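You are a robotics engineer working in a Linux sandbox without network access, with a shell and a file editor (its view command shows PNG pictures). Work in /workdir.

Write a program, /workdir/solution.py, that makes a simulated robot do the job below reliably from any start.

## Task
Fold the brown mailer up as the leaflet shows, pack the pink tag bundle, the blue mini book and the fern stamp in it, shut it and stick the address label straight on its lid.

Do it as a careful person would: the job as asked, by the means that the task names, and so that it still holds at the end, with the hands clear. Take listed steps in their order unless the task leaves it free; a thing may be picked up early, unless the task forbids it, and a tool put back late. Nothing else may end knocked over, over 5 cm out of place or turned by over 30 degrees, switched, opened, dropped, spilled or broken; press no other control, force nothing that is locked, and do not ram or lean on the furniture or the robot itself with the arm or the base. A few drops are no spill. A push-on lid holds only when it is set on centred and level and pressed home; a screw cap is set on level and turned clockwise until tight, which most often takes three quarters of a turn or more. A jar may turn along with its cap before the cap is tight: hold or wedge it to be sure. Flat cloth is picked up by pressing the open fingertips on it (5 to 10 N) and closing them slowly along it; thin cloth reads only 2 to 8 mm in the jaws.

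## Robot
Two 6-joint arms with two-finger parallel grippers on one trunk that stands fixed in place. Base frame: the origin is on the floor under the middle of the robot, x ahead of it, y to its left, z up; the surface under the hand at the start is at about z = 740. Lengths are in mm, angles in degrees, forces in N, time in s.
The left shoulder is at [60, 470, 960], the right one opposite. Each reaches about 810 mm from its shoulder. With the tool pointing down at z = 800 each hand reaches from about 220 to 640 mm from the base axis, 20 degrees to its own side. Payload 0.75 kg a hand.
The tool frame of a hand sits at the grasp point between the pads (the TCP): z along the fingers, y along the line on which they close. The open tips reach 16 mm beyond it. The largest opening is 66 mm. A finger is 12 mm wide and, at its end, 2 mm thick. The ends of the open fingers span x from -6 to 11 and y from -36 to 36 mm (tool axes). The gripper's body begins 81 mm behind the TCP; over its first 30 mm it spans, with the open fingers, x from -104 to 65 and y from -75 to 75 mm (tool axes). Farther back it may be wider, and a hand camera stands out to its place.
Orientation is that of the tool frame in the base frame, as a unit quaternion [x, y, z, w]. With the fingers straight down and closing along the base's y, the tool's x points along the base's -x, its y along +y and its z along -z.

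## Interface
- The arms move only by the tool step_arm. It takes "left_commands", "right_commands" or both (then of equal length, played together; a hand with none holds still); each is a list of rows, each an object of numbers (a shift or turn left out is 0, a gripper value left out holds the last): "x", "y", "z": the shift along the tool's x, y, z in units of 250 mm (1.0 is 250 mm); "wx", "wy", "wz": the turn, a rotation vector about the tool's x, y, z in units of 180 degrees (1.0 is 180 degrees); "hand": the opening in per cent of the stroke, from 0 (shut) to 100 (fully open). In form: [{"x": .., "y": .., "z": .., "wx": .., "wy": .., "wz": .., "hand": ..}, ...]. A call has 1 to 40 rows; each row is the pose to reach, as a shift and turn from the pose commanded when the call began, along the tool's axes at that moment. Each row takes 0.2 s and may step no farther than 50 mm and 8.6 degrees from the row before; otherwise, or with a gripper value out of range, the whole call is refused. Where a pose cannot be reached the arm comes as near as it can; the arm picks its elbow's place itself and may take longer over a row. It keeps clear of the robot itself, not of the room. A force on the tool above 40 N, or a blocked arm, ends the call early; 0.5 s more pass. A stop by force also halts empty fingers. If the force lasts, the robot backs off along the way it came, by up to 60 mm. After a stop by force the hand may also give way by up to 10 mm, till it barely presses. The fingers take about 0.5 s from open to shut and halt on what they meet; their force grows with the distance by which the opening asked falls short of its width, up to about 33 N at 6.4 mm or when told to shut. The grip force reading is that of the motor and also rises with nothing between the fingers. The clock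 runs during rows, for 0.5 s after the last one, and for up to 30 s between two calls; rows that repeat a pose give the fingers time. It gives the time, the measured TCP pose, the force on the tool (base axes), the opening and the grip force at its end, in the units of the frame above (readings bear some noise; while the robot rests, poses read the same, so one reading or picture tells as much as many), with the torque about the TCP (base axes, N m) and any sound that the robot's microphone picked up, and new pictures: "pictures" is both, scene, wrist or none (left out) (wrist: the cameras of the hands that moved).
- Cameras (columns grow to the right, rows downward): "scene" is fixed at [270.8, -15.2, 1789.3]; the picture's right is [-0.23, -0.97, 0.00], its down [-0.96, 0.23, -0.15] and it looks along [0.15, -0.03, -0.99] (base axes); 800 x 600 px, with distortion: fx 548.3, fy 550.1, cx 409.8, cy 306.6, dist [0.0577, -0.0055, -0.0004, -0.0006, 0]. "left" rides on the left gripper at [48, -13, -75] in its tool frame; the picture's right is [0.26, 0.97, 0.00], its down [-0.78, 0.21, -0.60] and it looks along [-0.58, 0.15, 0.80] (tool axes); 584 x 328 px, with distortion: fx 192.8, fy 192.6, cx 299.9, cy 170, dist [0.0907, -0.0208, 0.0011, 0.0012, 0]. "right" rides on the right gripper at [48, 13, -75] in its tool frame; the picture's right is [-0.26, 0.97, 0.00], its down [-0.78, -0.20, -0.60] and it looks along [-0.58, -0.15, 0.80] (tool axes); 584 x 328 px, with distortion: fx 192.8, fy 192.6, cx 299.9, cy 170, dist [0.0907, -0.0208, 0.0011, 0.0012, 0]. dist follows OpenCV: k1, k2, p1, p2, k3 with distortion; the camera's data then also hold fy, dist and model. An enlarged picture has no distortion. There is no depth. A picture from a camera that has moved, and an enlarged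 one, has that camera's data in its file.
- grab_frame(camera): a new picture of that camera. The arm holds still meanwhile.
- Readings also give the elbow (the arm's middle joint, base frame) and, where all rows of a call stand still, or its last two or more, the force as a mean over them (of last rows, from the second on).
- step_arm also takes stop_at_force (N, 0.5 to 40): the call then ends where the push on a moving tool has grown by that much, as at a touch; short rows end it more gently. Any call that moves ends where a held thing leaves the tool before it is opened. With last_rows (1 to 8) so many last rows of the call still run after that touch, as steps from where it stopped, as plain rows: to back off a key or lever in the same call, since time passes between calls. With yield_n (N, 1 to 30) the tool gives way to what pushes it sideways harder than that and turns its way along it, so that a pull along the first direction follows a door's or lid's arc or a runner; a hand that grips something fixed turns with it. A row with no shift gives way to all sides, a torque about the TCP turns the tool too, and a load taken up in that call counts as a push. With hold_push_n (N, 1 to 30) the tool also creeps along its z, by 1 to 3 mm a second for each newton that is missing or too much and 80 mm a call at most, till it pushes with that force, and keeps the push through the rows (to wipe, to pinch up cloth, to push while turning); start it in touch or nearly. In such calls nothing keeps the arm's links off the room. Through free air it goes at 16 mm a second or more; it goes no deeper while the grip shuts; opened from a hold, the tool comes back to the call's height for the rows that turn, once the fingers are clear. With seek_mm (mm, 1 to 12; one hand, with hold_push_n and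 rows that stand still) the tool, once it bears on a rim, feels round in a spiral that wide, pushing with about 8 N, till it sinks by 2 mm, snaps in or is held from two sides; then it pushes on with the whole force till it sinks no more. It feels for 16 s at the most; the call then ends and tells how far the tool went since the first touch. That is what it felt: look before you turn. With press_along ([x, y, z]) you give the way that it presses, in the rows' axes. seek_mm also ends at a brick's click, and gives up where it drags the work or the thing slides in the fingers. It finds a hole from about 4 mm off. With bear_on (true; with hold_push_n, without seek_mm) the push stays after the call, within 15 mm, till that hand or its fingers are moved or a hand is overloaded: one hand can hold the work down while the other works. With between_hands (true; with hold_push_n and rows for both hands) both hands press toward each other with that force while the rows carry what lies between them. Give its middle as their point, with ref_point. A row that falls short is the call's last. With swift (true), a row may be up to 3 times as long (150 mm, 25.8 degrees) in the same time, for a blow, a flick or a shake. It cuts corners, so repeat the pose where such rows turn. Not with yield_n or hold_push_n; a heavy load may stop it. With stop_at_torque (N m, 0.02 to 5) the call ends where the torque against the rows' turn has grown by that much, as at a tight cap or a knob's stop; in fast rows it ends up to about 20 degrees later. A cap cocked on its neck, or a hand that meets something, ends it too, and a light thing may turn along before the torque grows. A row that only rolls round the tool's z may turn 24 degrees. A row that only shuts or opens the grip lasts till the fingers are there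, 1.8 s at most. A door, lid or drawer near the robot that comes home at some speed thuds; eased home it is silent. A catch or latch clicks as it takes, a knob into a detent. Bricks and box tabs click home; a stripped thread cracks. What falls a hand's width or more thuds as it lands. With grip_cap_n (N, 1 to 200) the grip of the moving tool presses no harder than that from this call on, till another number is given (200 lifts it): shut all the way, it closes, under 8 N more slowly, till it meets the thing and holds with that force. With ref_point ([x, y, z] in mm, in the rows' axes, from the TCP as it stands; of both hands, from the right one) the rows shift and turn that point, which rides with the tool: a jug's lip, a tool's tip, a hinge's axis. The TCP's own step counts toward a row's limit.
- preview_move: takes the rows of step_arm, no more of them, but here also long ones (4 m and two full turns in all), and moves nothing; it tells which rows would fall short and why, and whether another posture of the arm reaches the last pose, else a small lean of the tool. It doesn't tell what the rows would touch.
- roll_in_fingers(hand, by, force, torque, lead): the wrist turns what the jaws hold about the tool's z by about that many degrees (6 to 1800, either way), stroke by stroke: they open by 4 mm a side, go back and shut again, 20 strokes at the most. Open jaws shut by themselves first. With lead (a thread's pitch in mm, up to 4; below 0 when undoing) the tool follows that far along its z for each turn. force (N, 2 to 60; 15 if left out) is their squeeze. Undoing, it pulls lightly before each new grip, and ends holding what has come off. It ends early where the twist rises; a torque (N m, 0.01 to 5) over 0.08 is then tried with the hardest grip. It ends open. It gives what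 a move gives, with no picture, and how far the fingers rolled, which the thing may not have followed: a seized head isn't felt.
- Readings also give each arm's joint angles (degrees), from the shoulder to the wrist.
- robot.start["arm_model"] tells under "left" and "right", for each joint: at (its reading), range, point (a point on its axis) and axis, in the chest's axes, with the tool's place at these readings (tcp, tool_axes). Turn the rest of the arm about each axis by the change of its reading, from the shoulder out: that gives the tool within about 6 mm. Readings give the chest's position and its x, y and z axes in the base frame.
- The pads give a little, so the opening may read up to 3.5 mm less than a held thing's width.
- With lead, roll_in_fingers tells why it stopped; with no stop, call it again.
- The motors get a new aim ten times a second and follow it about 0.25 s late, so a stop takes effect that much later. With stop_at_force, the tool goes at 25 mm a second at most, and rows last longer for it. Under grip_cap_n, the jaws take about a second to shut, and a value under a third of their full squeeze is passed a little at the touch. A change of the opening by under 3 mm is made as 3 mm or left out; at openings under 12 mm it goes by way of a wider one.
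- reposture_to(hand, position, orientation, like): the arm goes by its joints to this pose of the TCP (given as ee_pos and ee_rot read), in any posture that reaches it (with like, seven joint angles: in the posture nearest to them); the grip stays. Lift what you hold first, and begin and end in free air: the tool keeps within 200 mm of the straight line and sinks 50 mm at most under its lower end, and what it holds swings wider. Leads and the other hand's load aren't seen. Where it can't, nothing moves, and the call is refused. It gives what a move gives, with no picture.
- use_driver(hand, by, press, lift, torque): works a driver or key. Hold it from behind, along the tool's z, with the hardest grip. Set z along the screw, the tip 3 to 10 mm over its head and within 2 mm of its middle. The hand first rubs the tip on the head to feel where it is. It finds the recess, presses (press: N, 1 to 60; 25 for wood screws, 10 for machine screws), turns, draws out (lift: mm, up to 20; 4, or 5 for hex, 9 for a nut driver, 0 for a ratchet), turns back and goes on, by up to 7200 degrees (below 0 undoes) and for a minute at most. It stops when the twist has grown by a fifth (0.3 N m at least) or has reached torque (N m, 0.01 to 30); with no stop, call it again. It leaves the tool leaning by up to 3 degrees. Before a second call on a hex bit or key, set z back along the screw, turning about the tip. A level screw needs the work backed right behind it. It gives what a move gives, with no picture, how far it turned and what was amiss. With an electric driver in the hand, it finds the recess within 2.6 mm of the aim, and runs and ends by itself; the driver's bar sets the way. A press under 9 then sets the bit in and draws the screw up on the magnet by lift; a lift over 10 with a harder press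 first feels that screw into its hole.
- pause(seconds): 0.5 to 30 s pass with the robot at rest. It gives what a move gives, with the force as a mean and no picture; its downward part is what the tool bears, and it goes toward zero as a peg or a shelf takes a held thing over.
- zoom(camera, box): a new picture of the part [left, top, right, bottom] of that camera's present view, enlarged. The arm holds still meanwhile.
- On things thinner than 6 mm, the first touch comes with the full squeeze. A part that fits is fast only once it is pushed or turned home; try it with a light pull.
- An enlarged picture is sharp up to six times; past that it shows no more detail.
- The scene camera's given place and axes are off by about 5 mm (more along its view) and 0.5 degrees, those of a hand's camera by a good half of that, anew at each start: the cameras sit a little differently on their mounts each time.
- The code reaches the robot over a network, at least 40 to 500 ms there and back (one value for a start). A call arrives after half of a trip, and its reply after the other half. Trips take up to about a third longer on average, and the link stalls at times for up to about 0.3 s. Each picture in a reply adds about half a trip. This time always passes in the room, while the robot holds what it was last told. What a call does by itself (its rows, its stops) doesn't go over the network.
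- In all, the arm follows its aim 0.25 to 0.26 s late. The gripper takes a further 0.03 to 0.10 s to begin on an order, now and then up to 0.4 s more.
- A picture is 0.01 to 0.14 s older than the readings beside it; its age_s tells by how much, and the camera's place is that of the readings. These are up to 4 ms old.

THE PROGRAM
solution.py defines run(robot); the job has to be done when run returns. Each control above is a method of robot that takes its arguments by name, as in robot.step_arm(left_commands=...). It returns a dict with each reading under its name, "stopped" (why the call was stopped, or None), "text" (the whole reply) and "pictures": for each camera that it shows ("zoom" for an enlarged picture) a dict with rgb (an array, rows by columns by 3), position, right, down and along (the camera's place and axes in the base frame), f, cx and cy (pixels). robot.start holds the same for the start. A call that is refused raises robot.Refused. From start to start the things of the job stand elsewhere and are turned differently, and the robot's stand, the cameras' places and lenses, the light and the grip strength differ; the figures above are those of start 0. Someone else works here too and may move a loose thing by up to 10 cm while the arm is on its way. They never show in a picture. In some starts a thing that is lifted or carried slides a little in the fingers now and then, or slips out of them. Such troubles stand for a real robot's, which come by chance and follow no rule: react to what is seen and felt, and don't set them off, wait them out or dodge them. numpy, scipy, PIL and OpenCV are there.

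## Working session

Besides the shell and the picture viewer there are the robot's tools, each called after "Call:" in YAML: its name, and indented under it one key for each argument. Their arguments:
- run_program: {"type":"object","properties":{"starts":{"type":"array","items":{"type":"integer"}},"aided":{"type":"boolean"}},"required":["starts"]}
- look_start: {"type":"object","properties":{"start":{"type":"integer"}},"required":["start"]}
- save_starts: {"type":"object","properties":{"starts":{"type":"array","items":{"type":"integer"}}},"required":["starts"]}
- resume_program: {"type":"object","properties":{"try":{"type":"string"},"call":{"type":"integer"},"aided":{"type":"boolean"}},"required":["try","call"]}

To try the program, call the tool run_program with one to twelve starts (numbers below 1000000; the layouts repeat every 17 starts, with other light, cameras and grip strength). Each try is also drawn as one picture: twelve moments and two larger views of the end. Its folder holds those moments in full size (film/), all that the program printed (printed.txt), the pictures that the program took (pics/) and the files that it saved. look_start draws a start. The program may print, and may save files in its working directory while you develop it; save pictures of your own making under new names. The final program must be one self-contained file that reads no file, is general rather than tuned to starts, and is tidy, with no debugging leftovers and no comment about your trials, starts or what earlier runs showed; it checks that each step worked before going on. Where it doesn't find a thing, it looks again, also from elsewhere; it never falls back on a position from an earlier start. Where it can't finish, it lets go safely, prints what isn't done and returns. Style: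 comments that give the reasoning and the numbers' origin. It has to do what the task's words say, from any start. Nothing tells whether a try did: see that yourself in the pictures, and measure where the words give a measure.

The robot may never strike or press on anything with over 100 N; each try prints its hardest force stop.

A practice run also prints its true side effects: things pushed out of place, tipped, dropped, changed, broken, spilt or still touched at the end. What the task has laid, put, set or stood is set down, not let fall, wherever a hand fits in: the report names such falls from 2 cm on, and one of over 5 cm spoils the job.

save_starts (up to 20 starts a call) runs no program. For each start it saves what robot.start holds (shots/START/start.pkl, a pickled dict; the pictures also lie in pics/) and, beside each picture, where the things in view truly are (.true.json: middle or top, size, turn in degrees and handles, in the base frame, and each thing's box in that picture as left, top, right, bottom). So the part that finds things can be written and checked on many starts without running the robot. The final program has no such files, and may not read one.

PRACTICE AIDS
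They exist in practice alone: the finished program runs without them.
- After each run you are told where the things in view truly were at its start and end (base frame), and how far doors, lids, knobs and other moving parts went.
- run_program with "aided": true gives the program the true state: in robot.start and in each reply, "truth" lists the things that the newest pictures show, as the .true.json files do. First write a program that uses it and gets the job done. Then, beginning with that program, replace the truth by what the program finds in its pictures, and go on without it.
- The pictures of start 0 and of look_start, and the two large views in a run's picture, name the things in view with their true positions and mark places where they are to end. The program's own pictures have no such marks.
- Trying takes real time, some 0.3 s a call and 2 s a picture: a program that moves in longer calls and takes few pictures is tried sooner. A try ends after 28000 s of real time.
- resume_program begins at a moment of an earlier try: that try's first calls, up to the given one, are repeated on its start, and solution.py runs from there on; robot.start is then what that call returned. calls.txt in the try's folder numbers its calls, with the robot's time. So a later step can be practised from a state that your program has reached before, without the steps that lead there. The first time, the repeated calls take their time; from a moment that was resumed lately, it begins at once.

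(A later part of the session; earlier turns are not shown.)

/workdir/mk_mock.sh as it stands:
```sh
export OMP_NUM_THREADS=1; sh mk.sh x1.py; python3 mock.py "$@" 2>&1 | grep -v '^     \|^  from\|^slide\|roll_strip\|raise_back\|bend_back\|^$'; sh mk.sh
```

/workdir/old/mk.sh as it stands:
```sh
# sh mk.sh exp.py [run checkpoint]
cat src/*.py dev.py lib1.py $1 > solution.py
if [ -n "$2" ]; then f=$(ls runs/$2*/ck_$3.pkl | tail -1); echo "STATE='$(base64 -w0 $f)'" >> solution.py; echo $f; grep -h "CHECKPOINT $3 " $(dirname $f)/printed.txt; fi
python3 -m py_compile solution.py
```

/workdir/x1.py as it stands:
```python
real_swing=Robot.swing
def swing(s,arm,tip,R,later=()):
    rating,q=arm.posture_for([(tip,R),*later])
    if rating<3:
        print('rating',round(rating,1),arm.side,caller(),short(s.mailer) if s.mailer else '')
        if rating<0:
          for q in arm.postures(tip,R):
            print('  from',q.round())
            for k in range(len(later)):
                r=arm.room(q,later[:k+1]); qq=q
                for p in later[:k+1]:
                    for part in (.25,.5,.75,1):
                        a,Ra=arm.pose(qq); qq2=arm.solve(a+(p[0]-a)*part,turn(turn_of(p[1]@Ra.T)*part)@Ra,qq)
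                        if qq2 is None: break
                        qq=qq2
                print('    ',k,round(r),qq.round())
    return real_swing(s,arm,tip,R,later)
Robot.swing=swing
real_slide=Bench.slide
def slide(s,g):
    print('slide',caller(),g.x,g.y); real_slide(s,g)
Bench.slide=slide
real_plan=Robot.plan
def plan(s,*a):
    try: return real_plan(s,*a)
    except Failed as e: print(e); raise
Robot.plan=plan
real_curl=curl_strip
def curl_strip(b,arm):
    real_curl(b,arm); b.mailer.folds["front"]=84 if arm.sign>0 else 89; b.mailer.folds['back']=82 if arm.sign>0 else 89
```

```bash
cd /workdir && ls && wc -l src/*.py
```

```text
__pycache__
dev.py
dry.py
e.py
ed.py
ev.py
ev2.py
g.py
k.py
l.sh
lib1.py
ls_looks.py
mk.sh
mk_mock.sh
mock.py
ms.py
old
p.sh
pics
q.sh
runs
s.py
shots
sm.py
solution.py
src
start0
t1.py
t10.py
t2.py
t3.py
t4.py
t5.py
t6.py
t60.py
t61.py
t62.py
t63.py
t64.py
t65.py
t66.py
t67.py
t7.py
t70.py
t71.py
t72.py
t73.py
t74.py
t75.py
t76.py
t8.py
t80.py
t81.py
t82.py
t83.py
t9.py
util.py
v.py
view
x1.py
x2.py
x3.py
    59 src/a_base.py
   175 src/b_model.py
    63 src/c_view.py
   291 src/d_arm.py
   150 src/e_fit.py
    71 src/f_survey.py
    96 src/g_things.py
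   198 src/g_track.py
   274 src/h_bench.py
   410 src/i_fold.py
   320 src/j_pack.py
  2107 total
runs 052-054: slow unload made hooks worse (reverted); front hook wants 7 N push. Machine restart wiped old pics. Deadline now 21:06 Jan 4
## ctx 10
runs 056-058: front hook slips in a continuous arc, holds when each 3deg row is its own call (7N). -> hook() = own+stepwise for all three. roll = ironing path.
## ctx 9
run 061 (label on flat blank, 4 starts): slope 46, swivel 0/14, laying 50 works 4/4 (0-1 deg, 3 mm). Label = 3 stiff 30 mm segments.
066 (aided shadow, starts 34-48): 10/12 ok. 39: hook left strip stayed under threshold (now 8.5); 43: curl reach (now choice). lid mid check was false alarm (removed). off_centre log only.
```

```bash
cd /workdir && cat src/j_pack.py
```

```text
# ---------------------------------------------------------------- packing and shutting
def off_centre(b, arm, name):
    """How far the middle of a thing in the jaws is from theirs, as far as the hand's camera can tell."""
    tip, R = arm.pose()
    meant = Thing(tip + (ITEMS[name][2] / 2 - 5) * Z, np.degrees(np.arctan2(R[1, 0], R[0, 0])), ITEMS[name])
    seen = spot_thing(b, close_up(b, arm, meant.corners(30)), name, meant, 40, 0.7, (-4, 0, 4))
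    return (seen or meant).centre - meant.centre


def pack(b, name):
    """Lay one thing in the middle of the box, on top of those that are there."""
    arm = b.left
    b.release(arm)
    thing = find(b, name)
    if np.all(np.abs(b.mailer.local(thing.centre)[:2]) < (55, 80)):
        # It slipped out of the fingers over the box.
        return b.packed.append(name)

    def hand(heading):
        """Leaning by 8 degrees keeps the camera clear of the open lid."""
        return pointing(heading, 82, 180)

    def way_in():
        level = CARD + sum(ITEMS[done][2] for done in b.packed)
        return [(b.mailer.at(4, v, w), hand(b.mailer.yaw)) for v, w in ((190, 130), (0, 115), (0, level + 13), (0, level + 5))]

    def way_up(flip):
        return [(thing.centre + (w - thing.size[2] / 2) * Z, hand(thing.yaw + flip)) for w in (120, 30, 5)]
    rating, q, flip = max(((*arm.posture_for(way_up(flip) + way_up(flip)[:1] + way_in()), flip) for flip in (0, 180)),
                          key=lambda option: option[0])
    if rating < -2:
        raise Failed('the %s is out of reach' % name)
    b.repose(arm, q)
    b.duty[arm], arm.opening = 'working', min(100, (thing.size[1] + 20) / (2 * JAW))
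    b.move({arm: [(way_up(flip)[0][0] - 50 * Z,)]})
    thing = confirm(b, arm, name)
    above, near, down = way_up(flip)
    b.move({arm: [near]})
    b.settle(arm)
    b.move({arm: [down]}, step=8)
    b.settle(arm)
    b.grip(arm, 8)

    def held():
        # The pads give by up to 3.5 mm.
        if not -5 < arm.width - thing.size[1] < 4:
            raise Failed('the %s is not between the jaws' % name)
    held()
    off_centre(b, arm, name)
    arm.carrying = True
    b.move({arm: [above] + way_in()[:1]}, step=20)
    held()
    b.look()
    off_centre(b, arm, name)
    _, over, near, down = way_in()
    b.move({arm: [over]}, step=20)
    b.settle(arm)
    held()
    off_centre(b, arm, name)
    b.move({arm: [near]}, step=12)
    b.settle(arm)
    b.move({arm: [down, (None, None, None, -2 * Z), ()]}, step=4)
    held()
    arm.carrying = False
    b.ungrip(arm, (thing.size[1] + 10) / (2 * JAW))
    b.leave(arm, over[0], way_in()[0][0])
    b.packed.append(name)


def fold_flap(b):
    """Crease the tuck flap no further than tucking needs: its spring is what holds the lid shut."""
    arm = b.left
    b.clamp(b.right, Mailer(*HOME) if b.mailer.apart(Mailer(*HOME)) > 15 else None)

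    def grip(a, flip, opening=0, back=0):
        R, t = b.panel('flap', {'flap': a})
        z = vec(-sind(15), -cosd(15), 0)
        return R @ (vec(300, 62, CARD / 2) - back * z) + t, R @ axes(z, flip * Z), opening
    start, top = b.mailer.folds['flap'], 112
    flip = max((1, -1), key=lambda flip: arm.posture_for(
        [grip(start, flip, back=90)] + [grip(a, flip) for a in (start, 55, top)])[0])
    b.enter(arm, [grip(start, flip, back=90)] + [grip(a, flip) for a in (start, 55, top, 62)], 60)
    b.move({arm: [grip(start, flip, 60, back) for back in (90, 30, 0)]})
    b.settle(arm)
    b.move({arm: [grip(start, flip, opening) for opening in (40, 20, 0, 0, 0)]})
    if not 0.8 < arm.width < 7:
        raise Failed('the flap is not between the jaws')
    b.move({arm: [grip(a, flip) for a in np.linspace(start, top, 13)[1:]]}, step=12)
    b.settle(arm)
    b.move({arm: [grip(a, flip) for a in np.linspace(top - 10, 62, 5)]}, step=12)
    b.ungrip(arm, 40)
    b.leave(arm, grip(62, flip, back=90)[0])
    b.look({'flap': 60, 'lid': b.mailer.folds['lid']})


def fold_wing(b, arm):
    """Push a wing round with one finger, then squeeze it flat on the lid so that it stays past square."""
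    name = named('wing', arm)
    b.clamp(b.other(arm))
    lid, t = b.panel('lid', {})
    R = lid @ axes(vec(-sind(25), -arm.sign * cosd(25), 0), Z)
    R = R @ turn(180 * Z) if R[2, 0] > 0 else R

    def behind(a, out=0, push=False):
        """The front finger behind the wing; while pushing it leads by what the lid and the arm give."""
        r = np.interp(a, (0, 60, 90, 140), (52, 54, 50, 45))
        lead, force = np.interp(a, (-15, 15, 60, 100), (0, 7, 7, 0)), np.interp(a, (-15, 15, 140), (0, 0.8, 1.2))
        point = vec(194, arm.sign * (81.7 + r * cosd(a) + out), CARD / 2 + r * sind(a) + push * lead - 100 * JAW)
        return lid @ point + t, R, 100, push * force * lid @ vec(0, -arm.sign * sind(a), cosd(a))
    start = min(b.mailer.folds[name], 90) - 15
    sweep = [behind(a, push=True) for a in np.linspace(start, 135, 11)[1:]]
    b.enter(arm, sweep, 100)
    b.move({arm: [behind(start, 70), behind(start)]})
    b.settle(arm)
    b.move({arm: sweep}, step=10)
    flat = lid @ vec(194, arm.sign * 42, 1.5 * CARD) + t
    b.move({arm: [(flat, R, 30, FREE), (flat, R, 0), (), ()]}, step=6, grip_cap_n=6)
    b.wait(3)
    if not 4 < arm.width < 14:
        raise Failed('wing and lid are not between the jaws')
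    b.ungrip(arm, 30)
    b.move({arm: [behind(135), behind(110), behind(90), behind(90, 70)]}, step=12)
    b.leave(arm)
    b.look({name: 100, 'lid': b.mailer.folds['lid']})


def shut_lid(b):
    """One hand spans lid and flap, swings them down and tucks the flap in behind the front wall."""
    arm = b.right
    b.steady(b.left)

    def lid_spot(a, r, off=0):
        return b.mailer.copy({'lid': a}).point('lid', 255 - r, -25, -off)

    def span(rear, front, tilt):
        d = (rear - front) @ b.mailer.R
        R = b.mailer.R @ turn(Y * np.degrees(np.arctan2(-d[2], d[0]))) @ pointing(90, tilt)
        return (rear + front) / 2, R, min(100, np.linalg.norm(d) / (2 * JAW))

    def both(a, flap, r, off=0, tilt=66):
        """One fingertip on the lid, r from the flap's crease, and one on the flap."""
        return span(lid_spot(a, r, off), b.mailer.copy({'lid': a, 'flap': flap}).point('flap', 295, -25, 0), tilt)

    def lid_only(a, r):
        return span(lid_spot(a, r), lid_spot(a, r) - b.mailer.R @ vec(66, 0, 6), 66)
    start = b.mailer.folds['lid']
    swing = [both(a, 86 + a / 5, 12 + a * a / 90) for a in (10, 25, 40, 48) if a > start + 4]
    # The open lid is at the end of the arm's reach, and leaning toward the shoulder gains some.
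    first = arm.choose([both(start, 86 + start / 5, 12 + max(start, 0) ** 2 / 90, 8, tilt) for tilt in (66, 60, 54, 48)],
                       lambda pose: [(pose[0] + 42 * Z, pose[1]), pose])
    b.enter(arm, [(first[0] + 42 * Z, first[1]), first, *swing, both(66, 120, 40), lid_only(90, 25)], first[2])
    b.move({arm: [(b.at(arm, 20, 200, 235),), (first[0] + 42 * Z,)]})
    b.settle(arm)
    b.move({arm: [first] + swing}, step=8)
    if start < 52 or b.mailer.folds['flap'] < 85:
        # The flap must be at 106 degrees as it passes the front wall; the jaws' play takes up the rest.
        tuck = [both(50, 108, 40), both(50, 124, 38), ()] + [both(a, 124, 38) for a in (55, 60, 66)]
        b.move({arm: tuck + [(), both(66, 100, 40)]}, step=5)
    b.move({arm: [lid_only(67, 38), lid_only(70, 36)]}, step=5)
    # A flap that stands on the front wall stops the lid at 59 degrees, 16 mm short.
    if arm.miss()[2] > 10:
        raise Failed('the flap has caught on the front wall')
    b.mailer.folds.update(lid=68, flap=105)
    b.moved()
    b.move({arm: [lid_only(72, 35), lid_only(80, 30), lid_only(88, 25)]}, step=5)
    b.move({arm: [(*lid_only(90, 25), -8 * Z), (), ()]}, step=3)
    b.leave(arm, lid_only(90, 25)[0] + 100 * Z)
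    b.release(b.left)
    b.look({'lid': 91, 'flap': 88})


def shut_box(b):
    b.look()
    b.until(lambda: b.mailer.folds['flap'] > 45, lambda: fold_flap(b))
    for arm in b.arms:
        b.until(lambda: b.mailer.folds[named('wing', arm)] > 88, lambda: fold_wing(b, arm))
    b.release(*b.arms)
    b.look()
    b.until(lambda: b.mailer.folds['back'] + b.mailer.folds['lid'] > 175, lambda: shut_lid(b))


# ---------------------------------------------------------------- the label
LAYING = 50     # slope of the hand that lays the label, steep enough to keep it off the platform


def label_hand(heading, slope, swivel):
    """Jaws on the faces of a label that slopes down along its length; the fingers come in askew by swivel."""
    return pointing(heading, slope, 90) @ turn(Y * swivel)


def raised(length, angle, slope):
    """Where the fingertips are from the label's middle, when this much of its far 60 mm stands up at this angle.

    The near 30 mm stay in line with the fingers, which hold 12 mm of them.
    """
    return vec(length - 15, 0, 0) + length * vec(-cosd(angle), 0, sind(angle)) + 18 * vec(-cosd(slope), 0, sind(slope))


def on_lid(b, u, w):
    """A point over the middle line of the label's place."""
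    return b.mailer.at(u, LABEL_PLACE, LID_TOP + w)


def peel_label(b, arm):
    """Peel the label off the feeder by its free end; gives the swivel with which it is held."""
    label = find(b, 'label')

    def poses(slope, swivel):
        R, under = label_hand(label.yaw, slope, swivel), label.at(-27, 0)
        return [(p, R) for p in (under - 40 * R[:, 2] + 90 * Z, under - 40 * R[:, 2], under, under + 160 * Z)]

    def rating(choice):
        least, q = arm.posture_for(poses(*choice))
        for pose in poses(*choice) if least > 0 else ():
            q = arm.solve(*pose, q)
            least = min(least, arm.headroom(q) - 8)
        return min(least, 7)
    # Where the feeder stands near the robot's platform, the hand has to come more steeply.
    slope, swivel = max(((slope, swivel) for slope in (46, 54, 62) for swivel in (0, 14, -14)), key=rating)
    way = poses(slope, swivel)
    b.swing(arm, *way[0], way[1:])
    b.duty[arm], arm.opening = 'working', 56
    b.move({arm: [way[1]]})
    b.settle(arm)
    label = confirm(b, arm, 'label')
    way = poses(slope, swivel)
    b.move({arm: way[1:3]}, step=8)
    b.settle(arm)
    # The hand rises as it shuts, so that the lower finger lifts the label's end without sliding on the glue.
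    b.move({arm: [(None, None, 42), (), ()]})
    b.move({arm: [(label.at(*raised(0, 0, slope) * (1, 1, part)), None, 42 - 32 * part) for part in (0.25, 0.5, 0.75, 1)]})
    b.grip(arm, 10)
    b.move({arm: [(label.at(*raised(length, 36, slope)),) for length in (5, 10, 20, 30, 45, 60)]
            + [(label.at(*raised(60, 36, slope) + (-20, 0, 16)),)]}, step=4)
    b.move({arm: way[3:]}, step=15)
    return swivel


def label_in_hand(b, arm, swivel):
    """Show the label to the other hand's camera; gives how far it has slid along and across, and its true swivel."""
    other, heading = b.other(arm), 65
    b.swing(arm, on_lid(b, 0, 140) - 110 * Y, label_hand(heading, LAYING, swivel))
    b.watch(other)
    b.move({other: [(b.aside(other) + vec(40, -70, 110),)]})
    b.settle(arm)
    # The label sags by 5 degrees, and its middle is 33 mm beyond the fingertips.
    (tip, R), plane = arm.pose(), turn(Z * heading) @ turn(Y * (LAYING + 5))
    middle = tip + 33 * plane[:, 0]
    shot = close_up(b, other, middle + 70 * np.array([X, Z, -X, -Z]))
    score, shift, skew = recognise(shot, shot.view(None), 'label', middle, plane, 20, 0.7, range(-25, 26))
    b.leave(other)
    if score > CONVINCING and np.linalg.norm(shift) < 17:
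        return turn(-skew * Z) @ (33 * X + shift) - 33 * X, swivel - skew * np.sign(R[2, 1])
    if arm.width < 0.25:
        raise Failed('the label is not in the hand')
    return np.zeros(3), swivel


def stick_label(b):
    """Set the label's far end down on the lid and lay the rest down from there."""
    arm, other = b.right, b.left
    swivel = peel_label(b, arm)
    b.look()
    slid, swivel = label_in_hand(b, arm, swivel)
    R, shift = label_hand(b.mailer.yaw, LAYING, swivel), b.mailer.R @ turn(Y * LAYING) @ slid
    b.swing(arm, on_lid(b, 0, 160), R, [(on_lid(b, u, w), R) for u, w in ((0, 70), (-27, 15), (-56, 13))])
    b.move({arm: [(on_lid(b, 0, 100),)]}, step=15)
    # Under its own weight the label hangs at 57 degrees.
    for angle, above in ((57, 8), (57, 0), (42, 0), (28, 0), (14, 0), (2, 0)):
        u, _, w = raised(60, angle, LAYING)
        b.move({arm: [(on_lid(b, u, w + above) - shift, R)]}, step=4)
        b.settle(arm, within=2)
    # The other hand holds the label down while the finger slides out from under the glue.
    b.press({other: (on_lid(b, 26, 0), b.aim(other, -100, 54))}, 5)
    b.duty[other] = 'lid'
    b.ungrip(arm, 15)
    b.move({arm: [(on_lid(b, u, w) - shift,) for u, w in ((-32, 13), (-44, 12), (-56, 13))]}, step=3)
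    b.leave(arm, on_lid(b, -60, 55), b.mailer.at(-50, -150, 150))
    b.stuck = True


def smooth_label(b):
    """Press the label down all over, two spots at a time, from the middle outward."""
    arm = b.left
    b.release(arm)
    b.look()
    meant = Thing(on_lid(b, 0, 0), b.mailer.yaw, SIZES['label'])
    label = inspect(b, None, 'label', meant) or inspect(b, arm, 'label', meant)
    R = b.aim(arm, -90, 66)
    b.enter(arm, [(on_lid(b, 0, 5), R)], 0)
    b.move({arm: [(on_lid(b, 0, 55),)]})
    for v in (0, 21, -21):
        for u, opening in ((0, 40), (7, 100), (-7, 100)):
            spot = (label or meant).at(u, v, 1)
            b.move({arm: [(spot + 10 * Z, R, opening)]}, step=10)
            b.move({arm: [(spot,), (None, None, None, -6 * Z), (), (None, None, None, FREE), (spot + 10 * Z,)]}, step=4)
    b.leave(arm, arm.pose()[0] + 60 * Z)
    if not label:
        raise Failed('the label was not seen in its place on the lid')
    print('The label lies %.0f degrees off straight.' % abs(label.yaw - meant.yaw))


def run(robot):
    b = Bench(robot)
    steps = [('finding the things', survey), ('folding the mailer', fold_box),
             *[('packing the ' + name, lambda b, name=name: b.until(lambda: name in b.packed, lambda: pack(b, name), 6))
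               for name in ITEMS],
             ('shutting the mailer', shut_box),
             ('sticking the label on', lambda b: b.until(lambda: b.stuck, lambda: stick_label(b))),
             ('smoothing the label', smooth_label)]
    for i, (_, step) in enumerate(steps):
        try:
            step(b)
        except (Failed, robot.Refused) as trouble:
            print('Stopped: %s. Not done: %s.' % (trouble, ', '.join(what for what, _ in steps[i:])))
            b.let_go()
            return
    print('The mailer is folded, packed, shut and labelled.')
```

```bash
cd /workdir && sh mk_mock.sh 5 9 2>&1 | tail -15; cat dev.py; cat mk.sh
```

```text
MOCK call 214 move<move<fold_front_ear left limit [  62.   33.   93.   -4.   44. -172.]
MOCK call 241 move<move<fold_front_ear right limit [  62.   31.   96.   -4.   43. -172.]
MOCK call 631 move<move<peel_label right feeder 4
label style 0 tilt 46
642 label in hand (1, array([0., 0., 0.]), 0) (array([0., 0., 0.]), np.float64(0.0)) width 2.2
The label lies 0 degrees off straight.
The mailer is folded, packed, shut and labelled.
start 5 t 1272 calls 687
MOCK call 228 move<move<fold_front_ear right limit [  59.   21.  115.   -5.   34. -171.]
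label style 0 tilt 46
629 label in hand (1, array([0., 0., 0.]), 0) (array([0., 0., 0.]), np.float64(0.0)) width 2.2
The label lies 0 degrees off straight.
The mailer is folded, packed, shut and labelled.
start 9 t 1261 calls 674

# ---- dev helpers
import pickle,base64,os,io,traceback,time,sys
np.set_printoptions(precision=1, suppress=True, linewidth=220)
PEEK=False; STATE=None; TRUTH=False; STOP_AT=None; MOCKED=False; CAP=6
class Spy:
    def __init__(s,r): s.r=r; s.start=r.start; s.Refused=r.Refused; s.n=0; s.truth={}; s.t=0; s.pics=[]; s.count=0; s.all=[]
    def __getattr__(s,name):
        f=getattr(s.r,name)
        def g(**k):
            r=f(**k); s.n+=1; s.t=r.get('t',s.t)
            if name in('zoom','grab_frame'): s.truth.update({t['name']:t for t in r.get('truth') or []}); s.pics.append(s.n)
            for p in r.get('pictures',{}).values(): p['idx']=s.count; s.count+=1
            for l in r['text'].split('\n'):
                if name in('step_arm','reposture_to') and not l.startswith(('t:','left_','right_','chest','left joints','right joints','taken','stops so far','stopped in')) and l and not MOCKED: print('  NOTE',s.n,l[:200])
            return r
        return g
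def part_name(t):
    w=t['name'].split()[2:]; s={'left':' L','right':' R'}.get(w[0],''); w=' '.join(w[1:] if s else w)
    return {'front wall':'front','back wall':'back','tuck flap':'flap','lid wing':'wing','outer wall':'outer','wall top':'top','inner wall':'inner'}.get(w,w)+s
def centre_of(n):
    o=np.array(PANELS[n][3],float); return (o.min(0)+o.max(0))/2
def true_state(T,guess):
    m=T.get('brown mailer')
    if m is None: return None,set()
    parts={part_name(t):t for t in T.values() if 'now' in t and t['name'].startswith('brown')}
    M=Mailer(m['centre'][0],m['centre'][1],wrap(m['yaw']+90),{**guess,**{n:t['now'] for n,t in parts.items()}})
    free=set()
    for n in parts:
        p=PANELS[n][0]
        while p!='bottom': free.add(p); p=PANELS[p][0]
    free=sorted(free-set(parts))
    if free:
        from scipy.optimize import least_squares
        f=lambda x:np.concatenate([M.copy(dict(zip(free,x))).point(n,*centre_of(n))-vec(*t['centre']) for n,t in parts.items()]+[0.02*(x-[M.folds[n] for n in free])])
        M.folds.update(zip(free,least_squares(f,[M.folds[n] for n in free]).x))
    M.tilt=m.get('tilt',0)
    return M,set(parts)|set(free)
def mine(b,p):
    c,off=b.OFF; return turn(Z*off[2])@(vec(*p)-c)+c+vec(off[0],off[1],0)
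def short(M,known=NAMES,skip=True):
    return ' '.join('%s=%.0f%s'%(n.replace('front','F').replace('back','B').replace('ear','e').replace('inner','i').replace('outer','o').replace('top','t').replace('wing','w').replace(' ',''),M.folds[n],'?'*(n not in known)) for n in NAMES if abs(M.folds[n])>1.5)+' @%.0f,%.0f,%.1f'%(M.x,M.y,M.yaw)
def caller():
    f=sys._getframe(1); out=[]
    while f:
        n=f.f_code.co_name
        if n not in('track','look','<lambda>','until','run','real_run','wrapped','<module>','<listcomp>','<genexpr>') and n in globals() or n in('moved','hold','clamp','steady','slide'): out.append(n)
        f=f.f_back
    return '<'.join(out[:3])
def record(b,kind,shots,**more):
    if MOCKED: return
    d=dict(kind=kind,shots=[(s.idx,s.arm and s.arm.side,s.arm and s.q) for s in shots],scene_error=b.scene_error,
           arms={a.side:dict(offsets=a.offsets,mount=a.mount,q=a.q,duty=b.duty[a],width=a.width) for a in b.arms},truth=dict(b.link.truth),OFF=getattr(b,'OFF',None),**more)
    with open('look_%04d.pkl'%b.link.n,'wb') as f: pickle.dump(d,f)
real_shot=Shot.__init__; TAKEN=[]
def shot_init(s,picture,arm=None):
    real_shot(s,picture,arm); s.idx=picture.get('idx'); TAKEN.append((s.idx,arm and arm.side,arm and arm.q))
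Shot.__init__=shot_init
def plain(M): return M and (M.x,M.y,M.yaw,dict(M.folds))
real_shots=Bench.shots
def spy_shots(b,points):
    b.link.truth.clear(); b.taken=real_shots(b,points); return b.taken
Bench.shots=spy_shots
real_track=globals().get('track'); real_follow=follow; QS=[]
def follow(*a):
    out=real_follow(*a); QS.append(round(float(out[1]),2)); return out
def track(b,mailer,loose):
    if MOCKED: b.shots(mailer.outline()); return mailer
    t0=time.process_time(); seen=None; QS.clear()
    if real_track:
        try: seen=real_track(b,mailer,loose)
        except Failed as e:
            print('  track failed',e)
            if not TRUTH: record(b,'track',b.taken,prior=plain(mailer),loose=loose,true=None,known=set(),where=caller()); raise
    else: b.shots(mailer.outline())
    shots=b.taken; pics=list(b.link.pics); dt=time.process_time()-t0
    T,known=true_state(b.link.truth,(seen or mailer).folds)
    if TRUTH and (T is None or set(loose[:4])-known):
        for c in('scene','left','right'): b.link.grab_frame(camera=c)
        T,known=true_state(b.link.truth,(seen or mailer).folds)
    b.link.pics=pics; tilt=0
    if T and hasattr(b,'OFF'): tilt=T.tilt; T=Mailer(*mine(b,(T.x,T.y,0))[:2],T.yaw+b.OFF[1][2],T.folds)
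    record(b,'track',shots,prior=plain(mailer),loose=loose,true=plain(T),known=known,where=caller(),seen=plain(seen))
    line='%d %ds %s: %s'%(b.link.n,b.link.t,caller(),short(T,known) if T else short(seen or mailer))+(' tilt %d'%tilt if tilt else '')
    if T and seen:
        bad={n:round(seen.folds[n]-T.folds[n]) for n in known if abs(seen.folds[n]-T.folds[n])>(1.9 if n in('front','back') and T.folds[n]>50 else 4 if n[:3] not in('top','inn') else 25)}
        line+=' | err %.1f %.1f %.1f %s'%(seen.x-T.x,seen.y-T.y,seen.yaw-T.yaw,bad or '')
    print(line,'q',*QS)
    return (T or seen or mailer) if TRUTH else seen
def true_thing(b,name,size):
    t=b.link.truth.get(name)
    if t: return Thing(mine(b,t['centre']),t['yaw']+b.OFF[1][2]+90*(t['size'][1]>t['size'][0]),size)
def truth_of(b,name):
    T=hasattr(b,'OFF') and true_thing(b,name.replace('label','address label'),SIZES[name])
    if T and name=='label': T.yaw=wrap(T.yaw,180)
    return T or None
real_rec=recognise; LAST=[None]
def recognise(*a):
    LAST[0]=(1,np.zeros(3),0) if MOCKED else real_rec(*a); return LAST[0]
real_spot=spot_thing
def spot_thing(b,shot,name,guess,reach,*a):
    if MOCKED:
        b.link.grab_frame(camera='scene'); T=truth_of(b,name); T.yaw=guess.yaw+wrap(T.yaw-guess.yaw,180); return guess if b.stuck else T
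    seen=real_spot(b,shot,name,guess,reach,*a); T=truth_of(b,name)
    record(b,'spot',[shot],name=name,guess=(guess.centre,guess.yaw),reach=reach,mailer=plain(b.mailer))
    print(b.link.n,'spot',name,shot.arm and shot.arm.side[0],'%.2f'%LAST[0][0],seen and (seen.centre.round(),round(seen.yaw)),seen and T and ('err',(seen.centre-T.centre).round(),round(wrap(seen.yaw-T.yaw,180))))
    return seen
real_lih=label_in_hand
def label_in_hand(b,arm,swivel):
    out=real_lih(b,arm,swivel); print(b.link.n,'label in hand',LAST[0],out,'width',arm.width); return out
real_measure=measure_robot
def measure_robot(b):
    if MOCKED:
        b.link.grab_frame(camera='scene'); b.mailer=true_state(b.link.truth,{})[0]; park(b,*b.arms)
    else: real_measure(b)
    T=true_state(b.link.truth,{})[0]
    if T: b.OFF=vec(T.x,T.y,0),vec(b.mailer.x-T.x,b.mailer.y-T.y,b.mailer.yaw-T.yaw)
    MOCKED or print('survey',short(b.mailer),T and b.OFF[1],b.left.offsets,b.right.offsets)
class Pk(pickle.Pickler):
    def persistent_id(s,o): return o.__name__ if isinstance(o,type) and o.__module__==Arm.__module__ else None
class Unpk(pickle.Unpickler):
    def persistent_load(s,n): return globals()[n]
def save(b):
    if MOCKED: return
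    d={k:v for k,v in b.__dict__.items() if k not in('link','reply','taken','cameras')}
    cams={a:{**s.__dict__,'tint':None,'given':{**s.given.__dict__,'rgb':s.given.rgb.shape}} for a,s in b.cameras.items()}
    with open('ck_%04d.pkl'%b.link.n,'wb') as f: Pk(f).dump((d,cams,b.link.n))
real_until=Bench.until
def until(b,done,step,*a,**k):
    if STATE and b.mailer and b.mailer.folds['back ear L']>60 and {'raise_front','raise_back','bend_back','set_wall'}&set(step.__code__.co_names): return
    if STATE and b.mailer and b.mailer.folds['outer L']>30 and 'step' in step.__code__.co_freevars: return
    def logged():
        if b.mailer: save(b)
        if STOP_AT and STOP_AT(b): end(); raise SystemExit
        try: step()
        except Failed:
            print('  FAILED at',b.link.n,'>'.join('%s:%d'%(f.name,f.lineno) for f in traceback.extract_tb(sys.exc_info()[2])[1:] if f.name!='<lambda>'))
            if MOCKED: raise SystemExit
            raise
    if a and CAP: a=(min(a[0],CAP),)
    return real_until(b,done,logged,*a,**k)
Bench.until=until
def peek(b,tag):
    if MOCKED: return
    b.link.truth.clear(); pics=list(b.link.pics)
    for c in('scene','left','right'): b.link.grab_frame(camera=c)
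    T,known=true_state(b.link.truth,{})
    if T: print('  %d peek %s'%(b.link.n,tag),short(Mailer(*mine(b,(T.x,T.y,0))[:2],T.yaw+b.OFF[1][2],T.folds),known),'tilt',T.tilt)
real_wait=Robot.wait
def wait(b,seconds):
    real_wait(b,seconds)
    if PEEK and seconds>10 and sys._getframe(1).f_code.co_name!='fold_front_ear': peek(b,'dwell')
Robot.wait=wait
real_move=Robot.move
def move(b,paths,*a,**k):
    try: return real_move(b,paths,*a,**k)
    finally:
        if not MOCKED and b.mailer:
            f=sys._getframe(1)
            if PEEK and f.f_code.co_name=='roll_strip' and k.get('step')==2: peek(b,'iron %s'%[round(x) for x in next(iter(paths)).miss()])
            with open('trace.txt','a') as o: o.write('%d %s:%d '%(b.link.n,f.f_code.co_name,f.f_lineno)+' | '.join('%s tip %s miss %s F %s w %.1f'%(h.side[0],b.mailer.local(h.pose()[0]).round(),h.miss()@b.mailer.R,(h.force@b.mailer.R).round(),h.width) for h in paths)+'\n')
Robot.move=move
real_grip=Bench.grip
def grip(b,arm,force):
    real_grip(b,arm,force)
    if MOCKED: arm.width=next((s[1] for n,s in ITEMS.items() if n not in b.packed),0) if force==8 else 2.2
    else: print('  %d grip %.1f miss %s'%(b.link.n,arm.width,arm.miss()))
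Bench.grip=grip
real_init=Bench.__init__
def init(b,link):
    if STATE is None: return real_init(b,link)
    d,cams,n=Unpk(io.BytesIO(base64.b64decode(STATE))).load(); b.__dict__.update(d); b.link=link; link.n=n; b.reply=link.start; b.cameras={}
    for a,s in cams.items():
        v=object.__new__(View); v.__dict__.update(s['given']); v.rgb=np.zeros(v.rgb,np.uint8); c=b.cameras[a]=object.__new__(Shot); c.__dict__.update(s); c.given=v
Bench.__init__=init
def end(): print("\n"*(0 if MOCKED else 4000))
real_run=run
def run(robot):
    try: real_run(Spy(robot))
    except SystemExit: return
    except Exception: print('CRASH',traceback.format_exc()[-900:])
    end()
real_peel=peel_label
def peel_label(b,arm):
    s=real_peel(b,arm); print('label style',s,'tilt',round(np.degrees(np.arccos(abs(arm.pose()[1][2,1]))))); return s
# sh mk.sh [extra.py|-] [run call]
cat src/*.py dev.py > solution.py
if [ -n "$1" ] && [ "$1" != - ]; then cat $1 >> solution.py; fi
if [ -n "$2" ]; then f=$(ls runs/$2*/ck_$(printf %04d $3).pkl | tail -1); echo "STATE='$(base64 -w0 $f)'" >> solution.py; echo $f; fi
python3 -m py_compile solution.py
```

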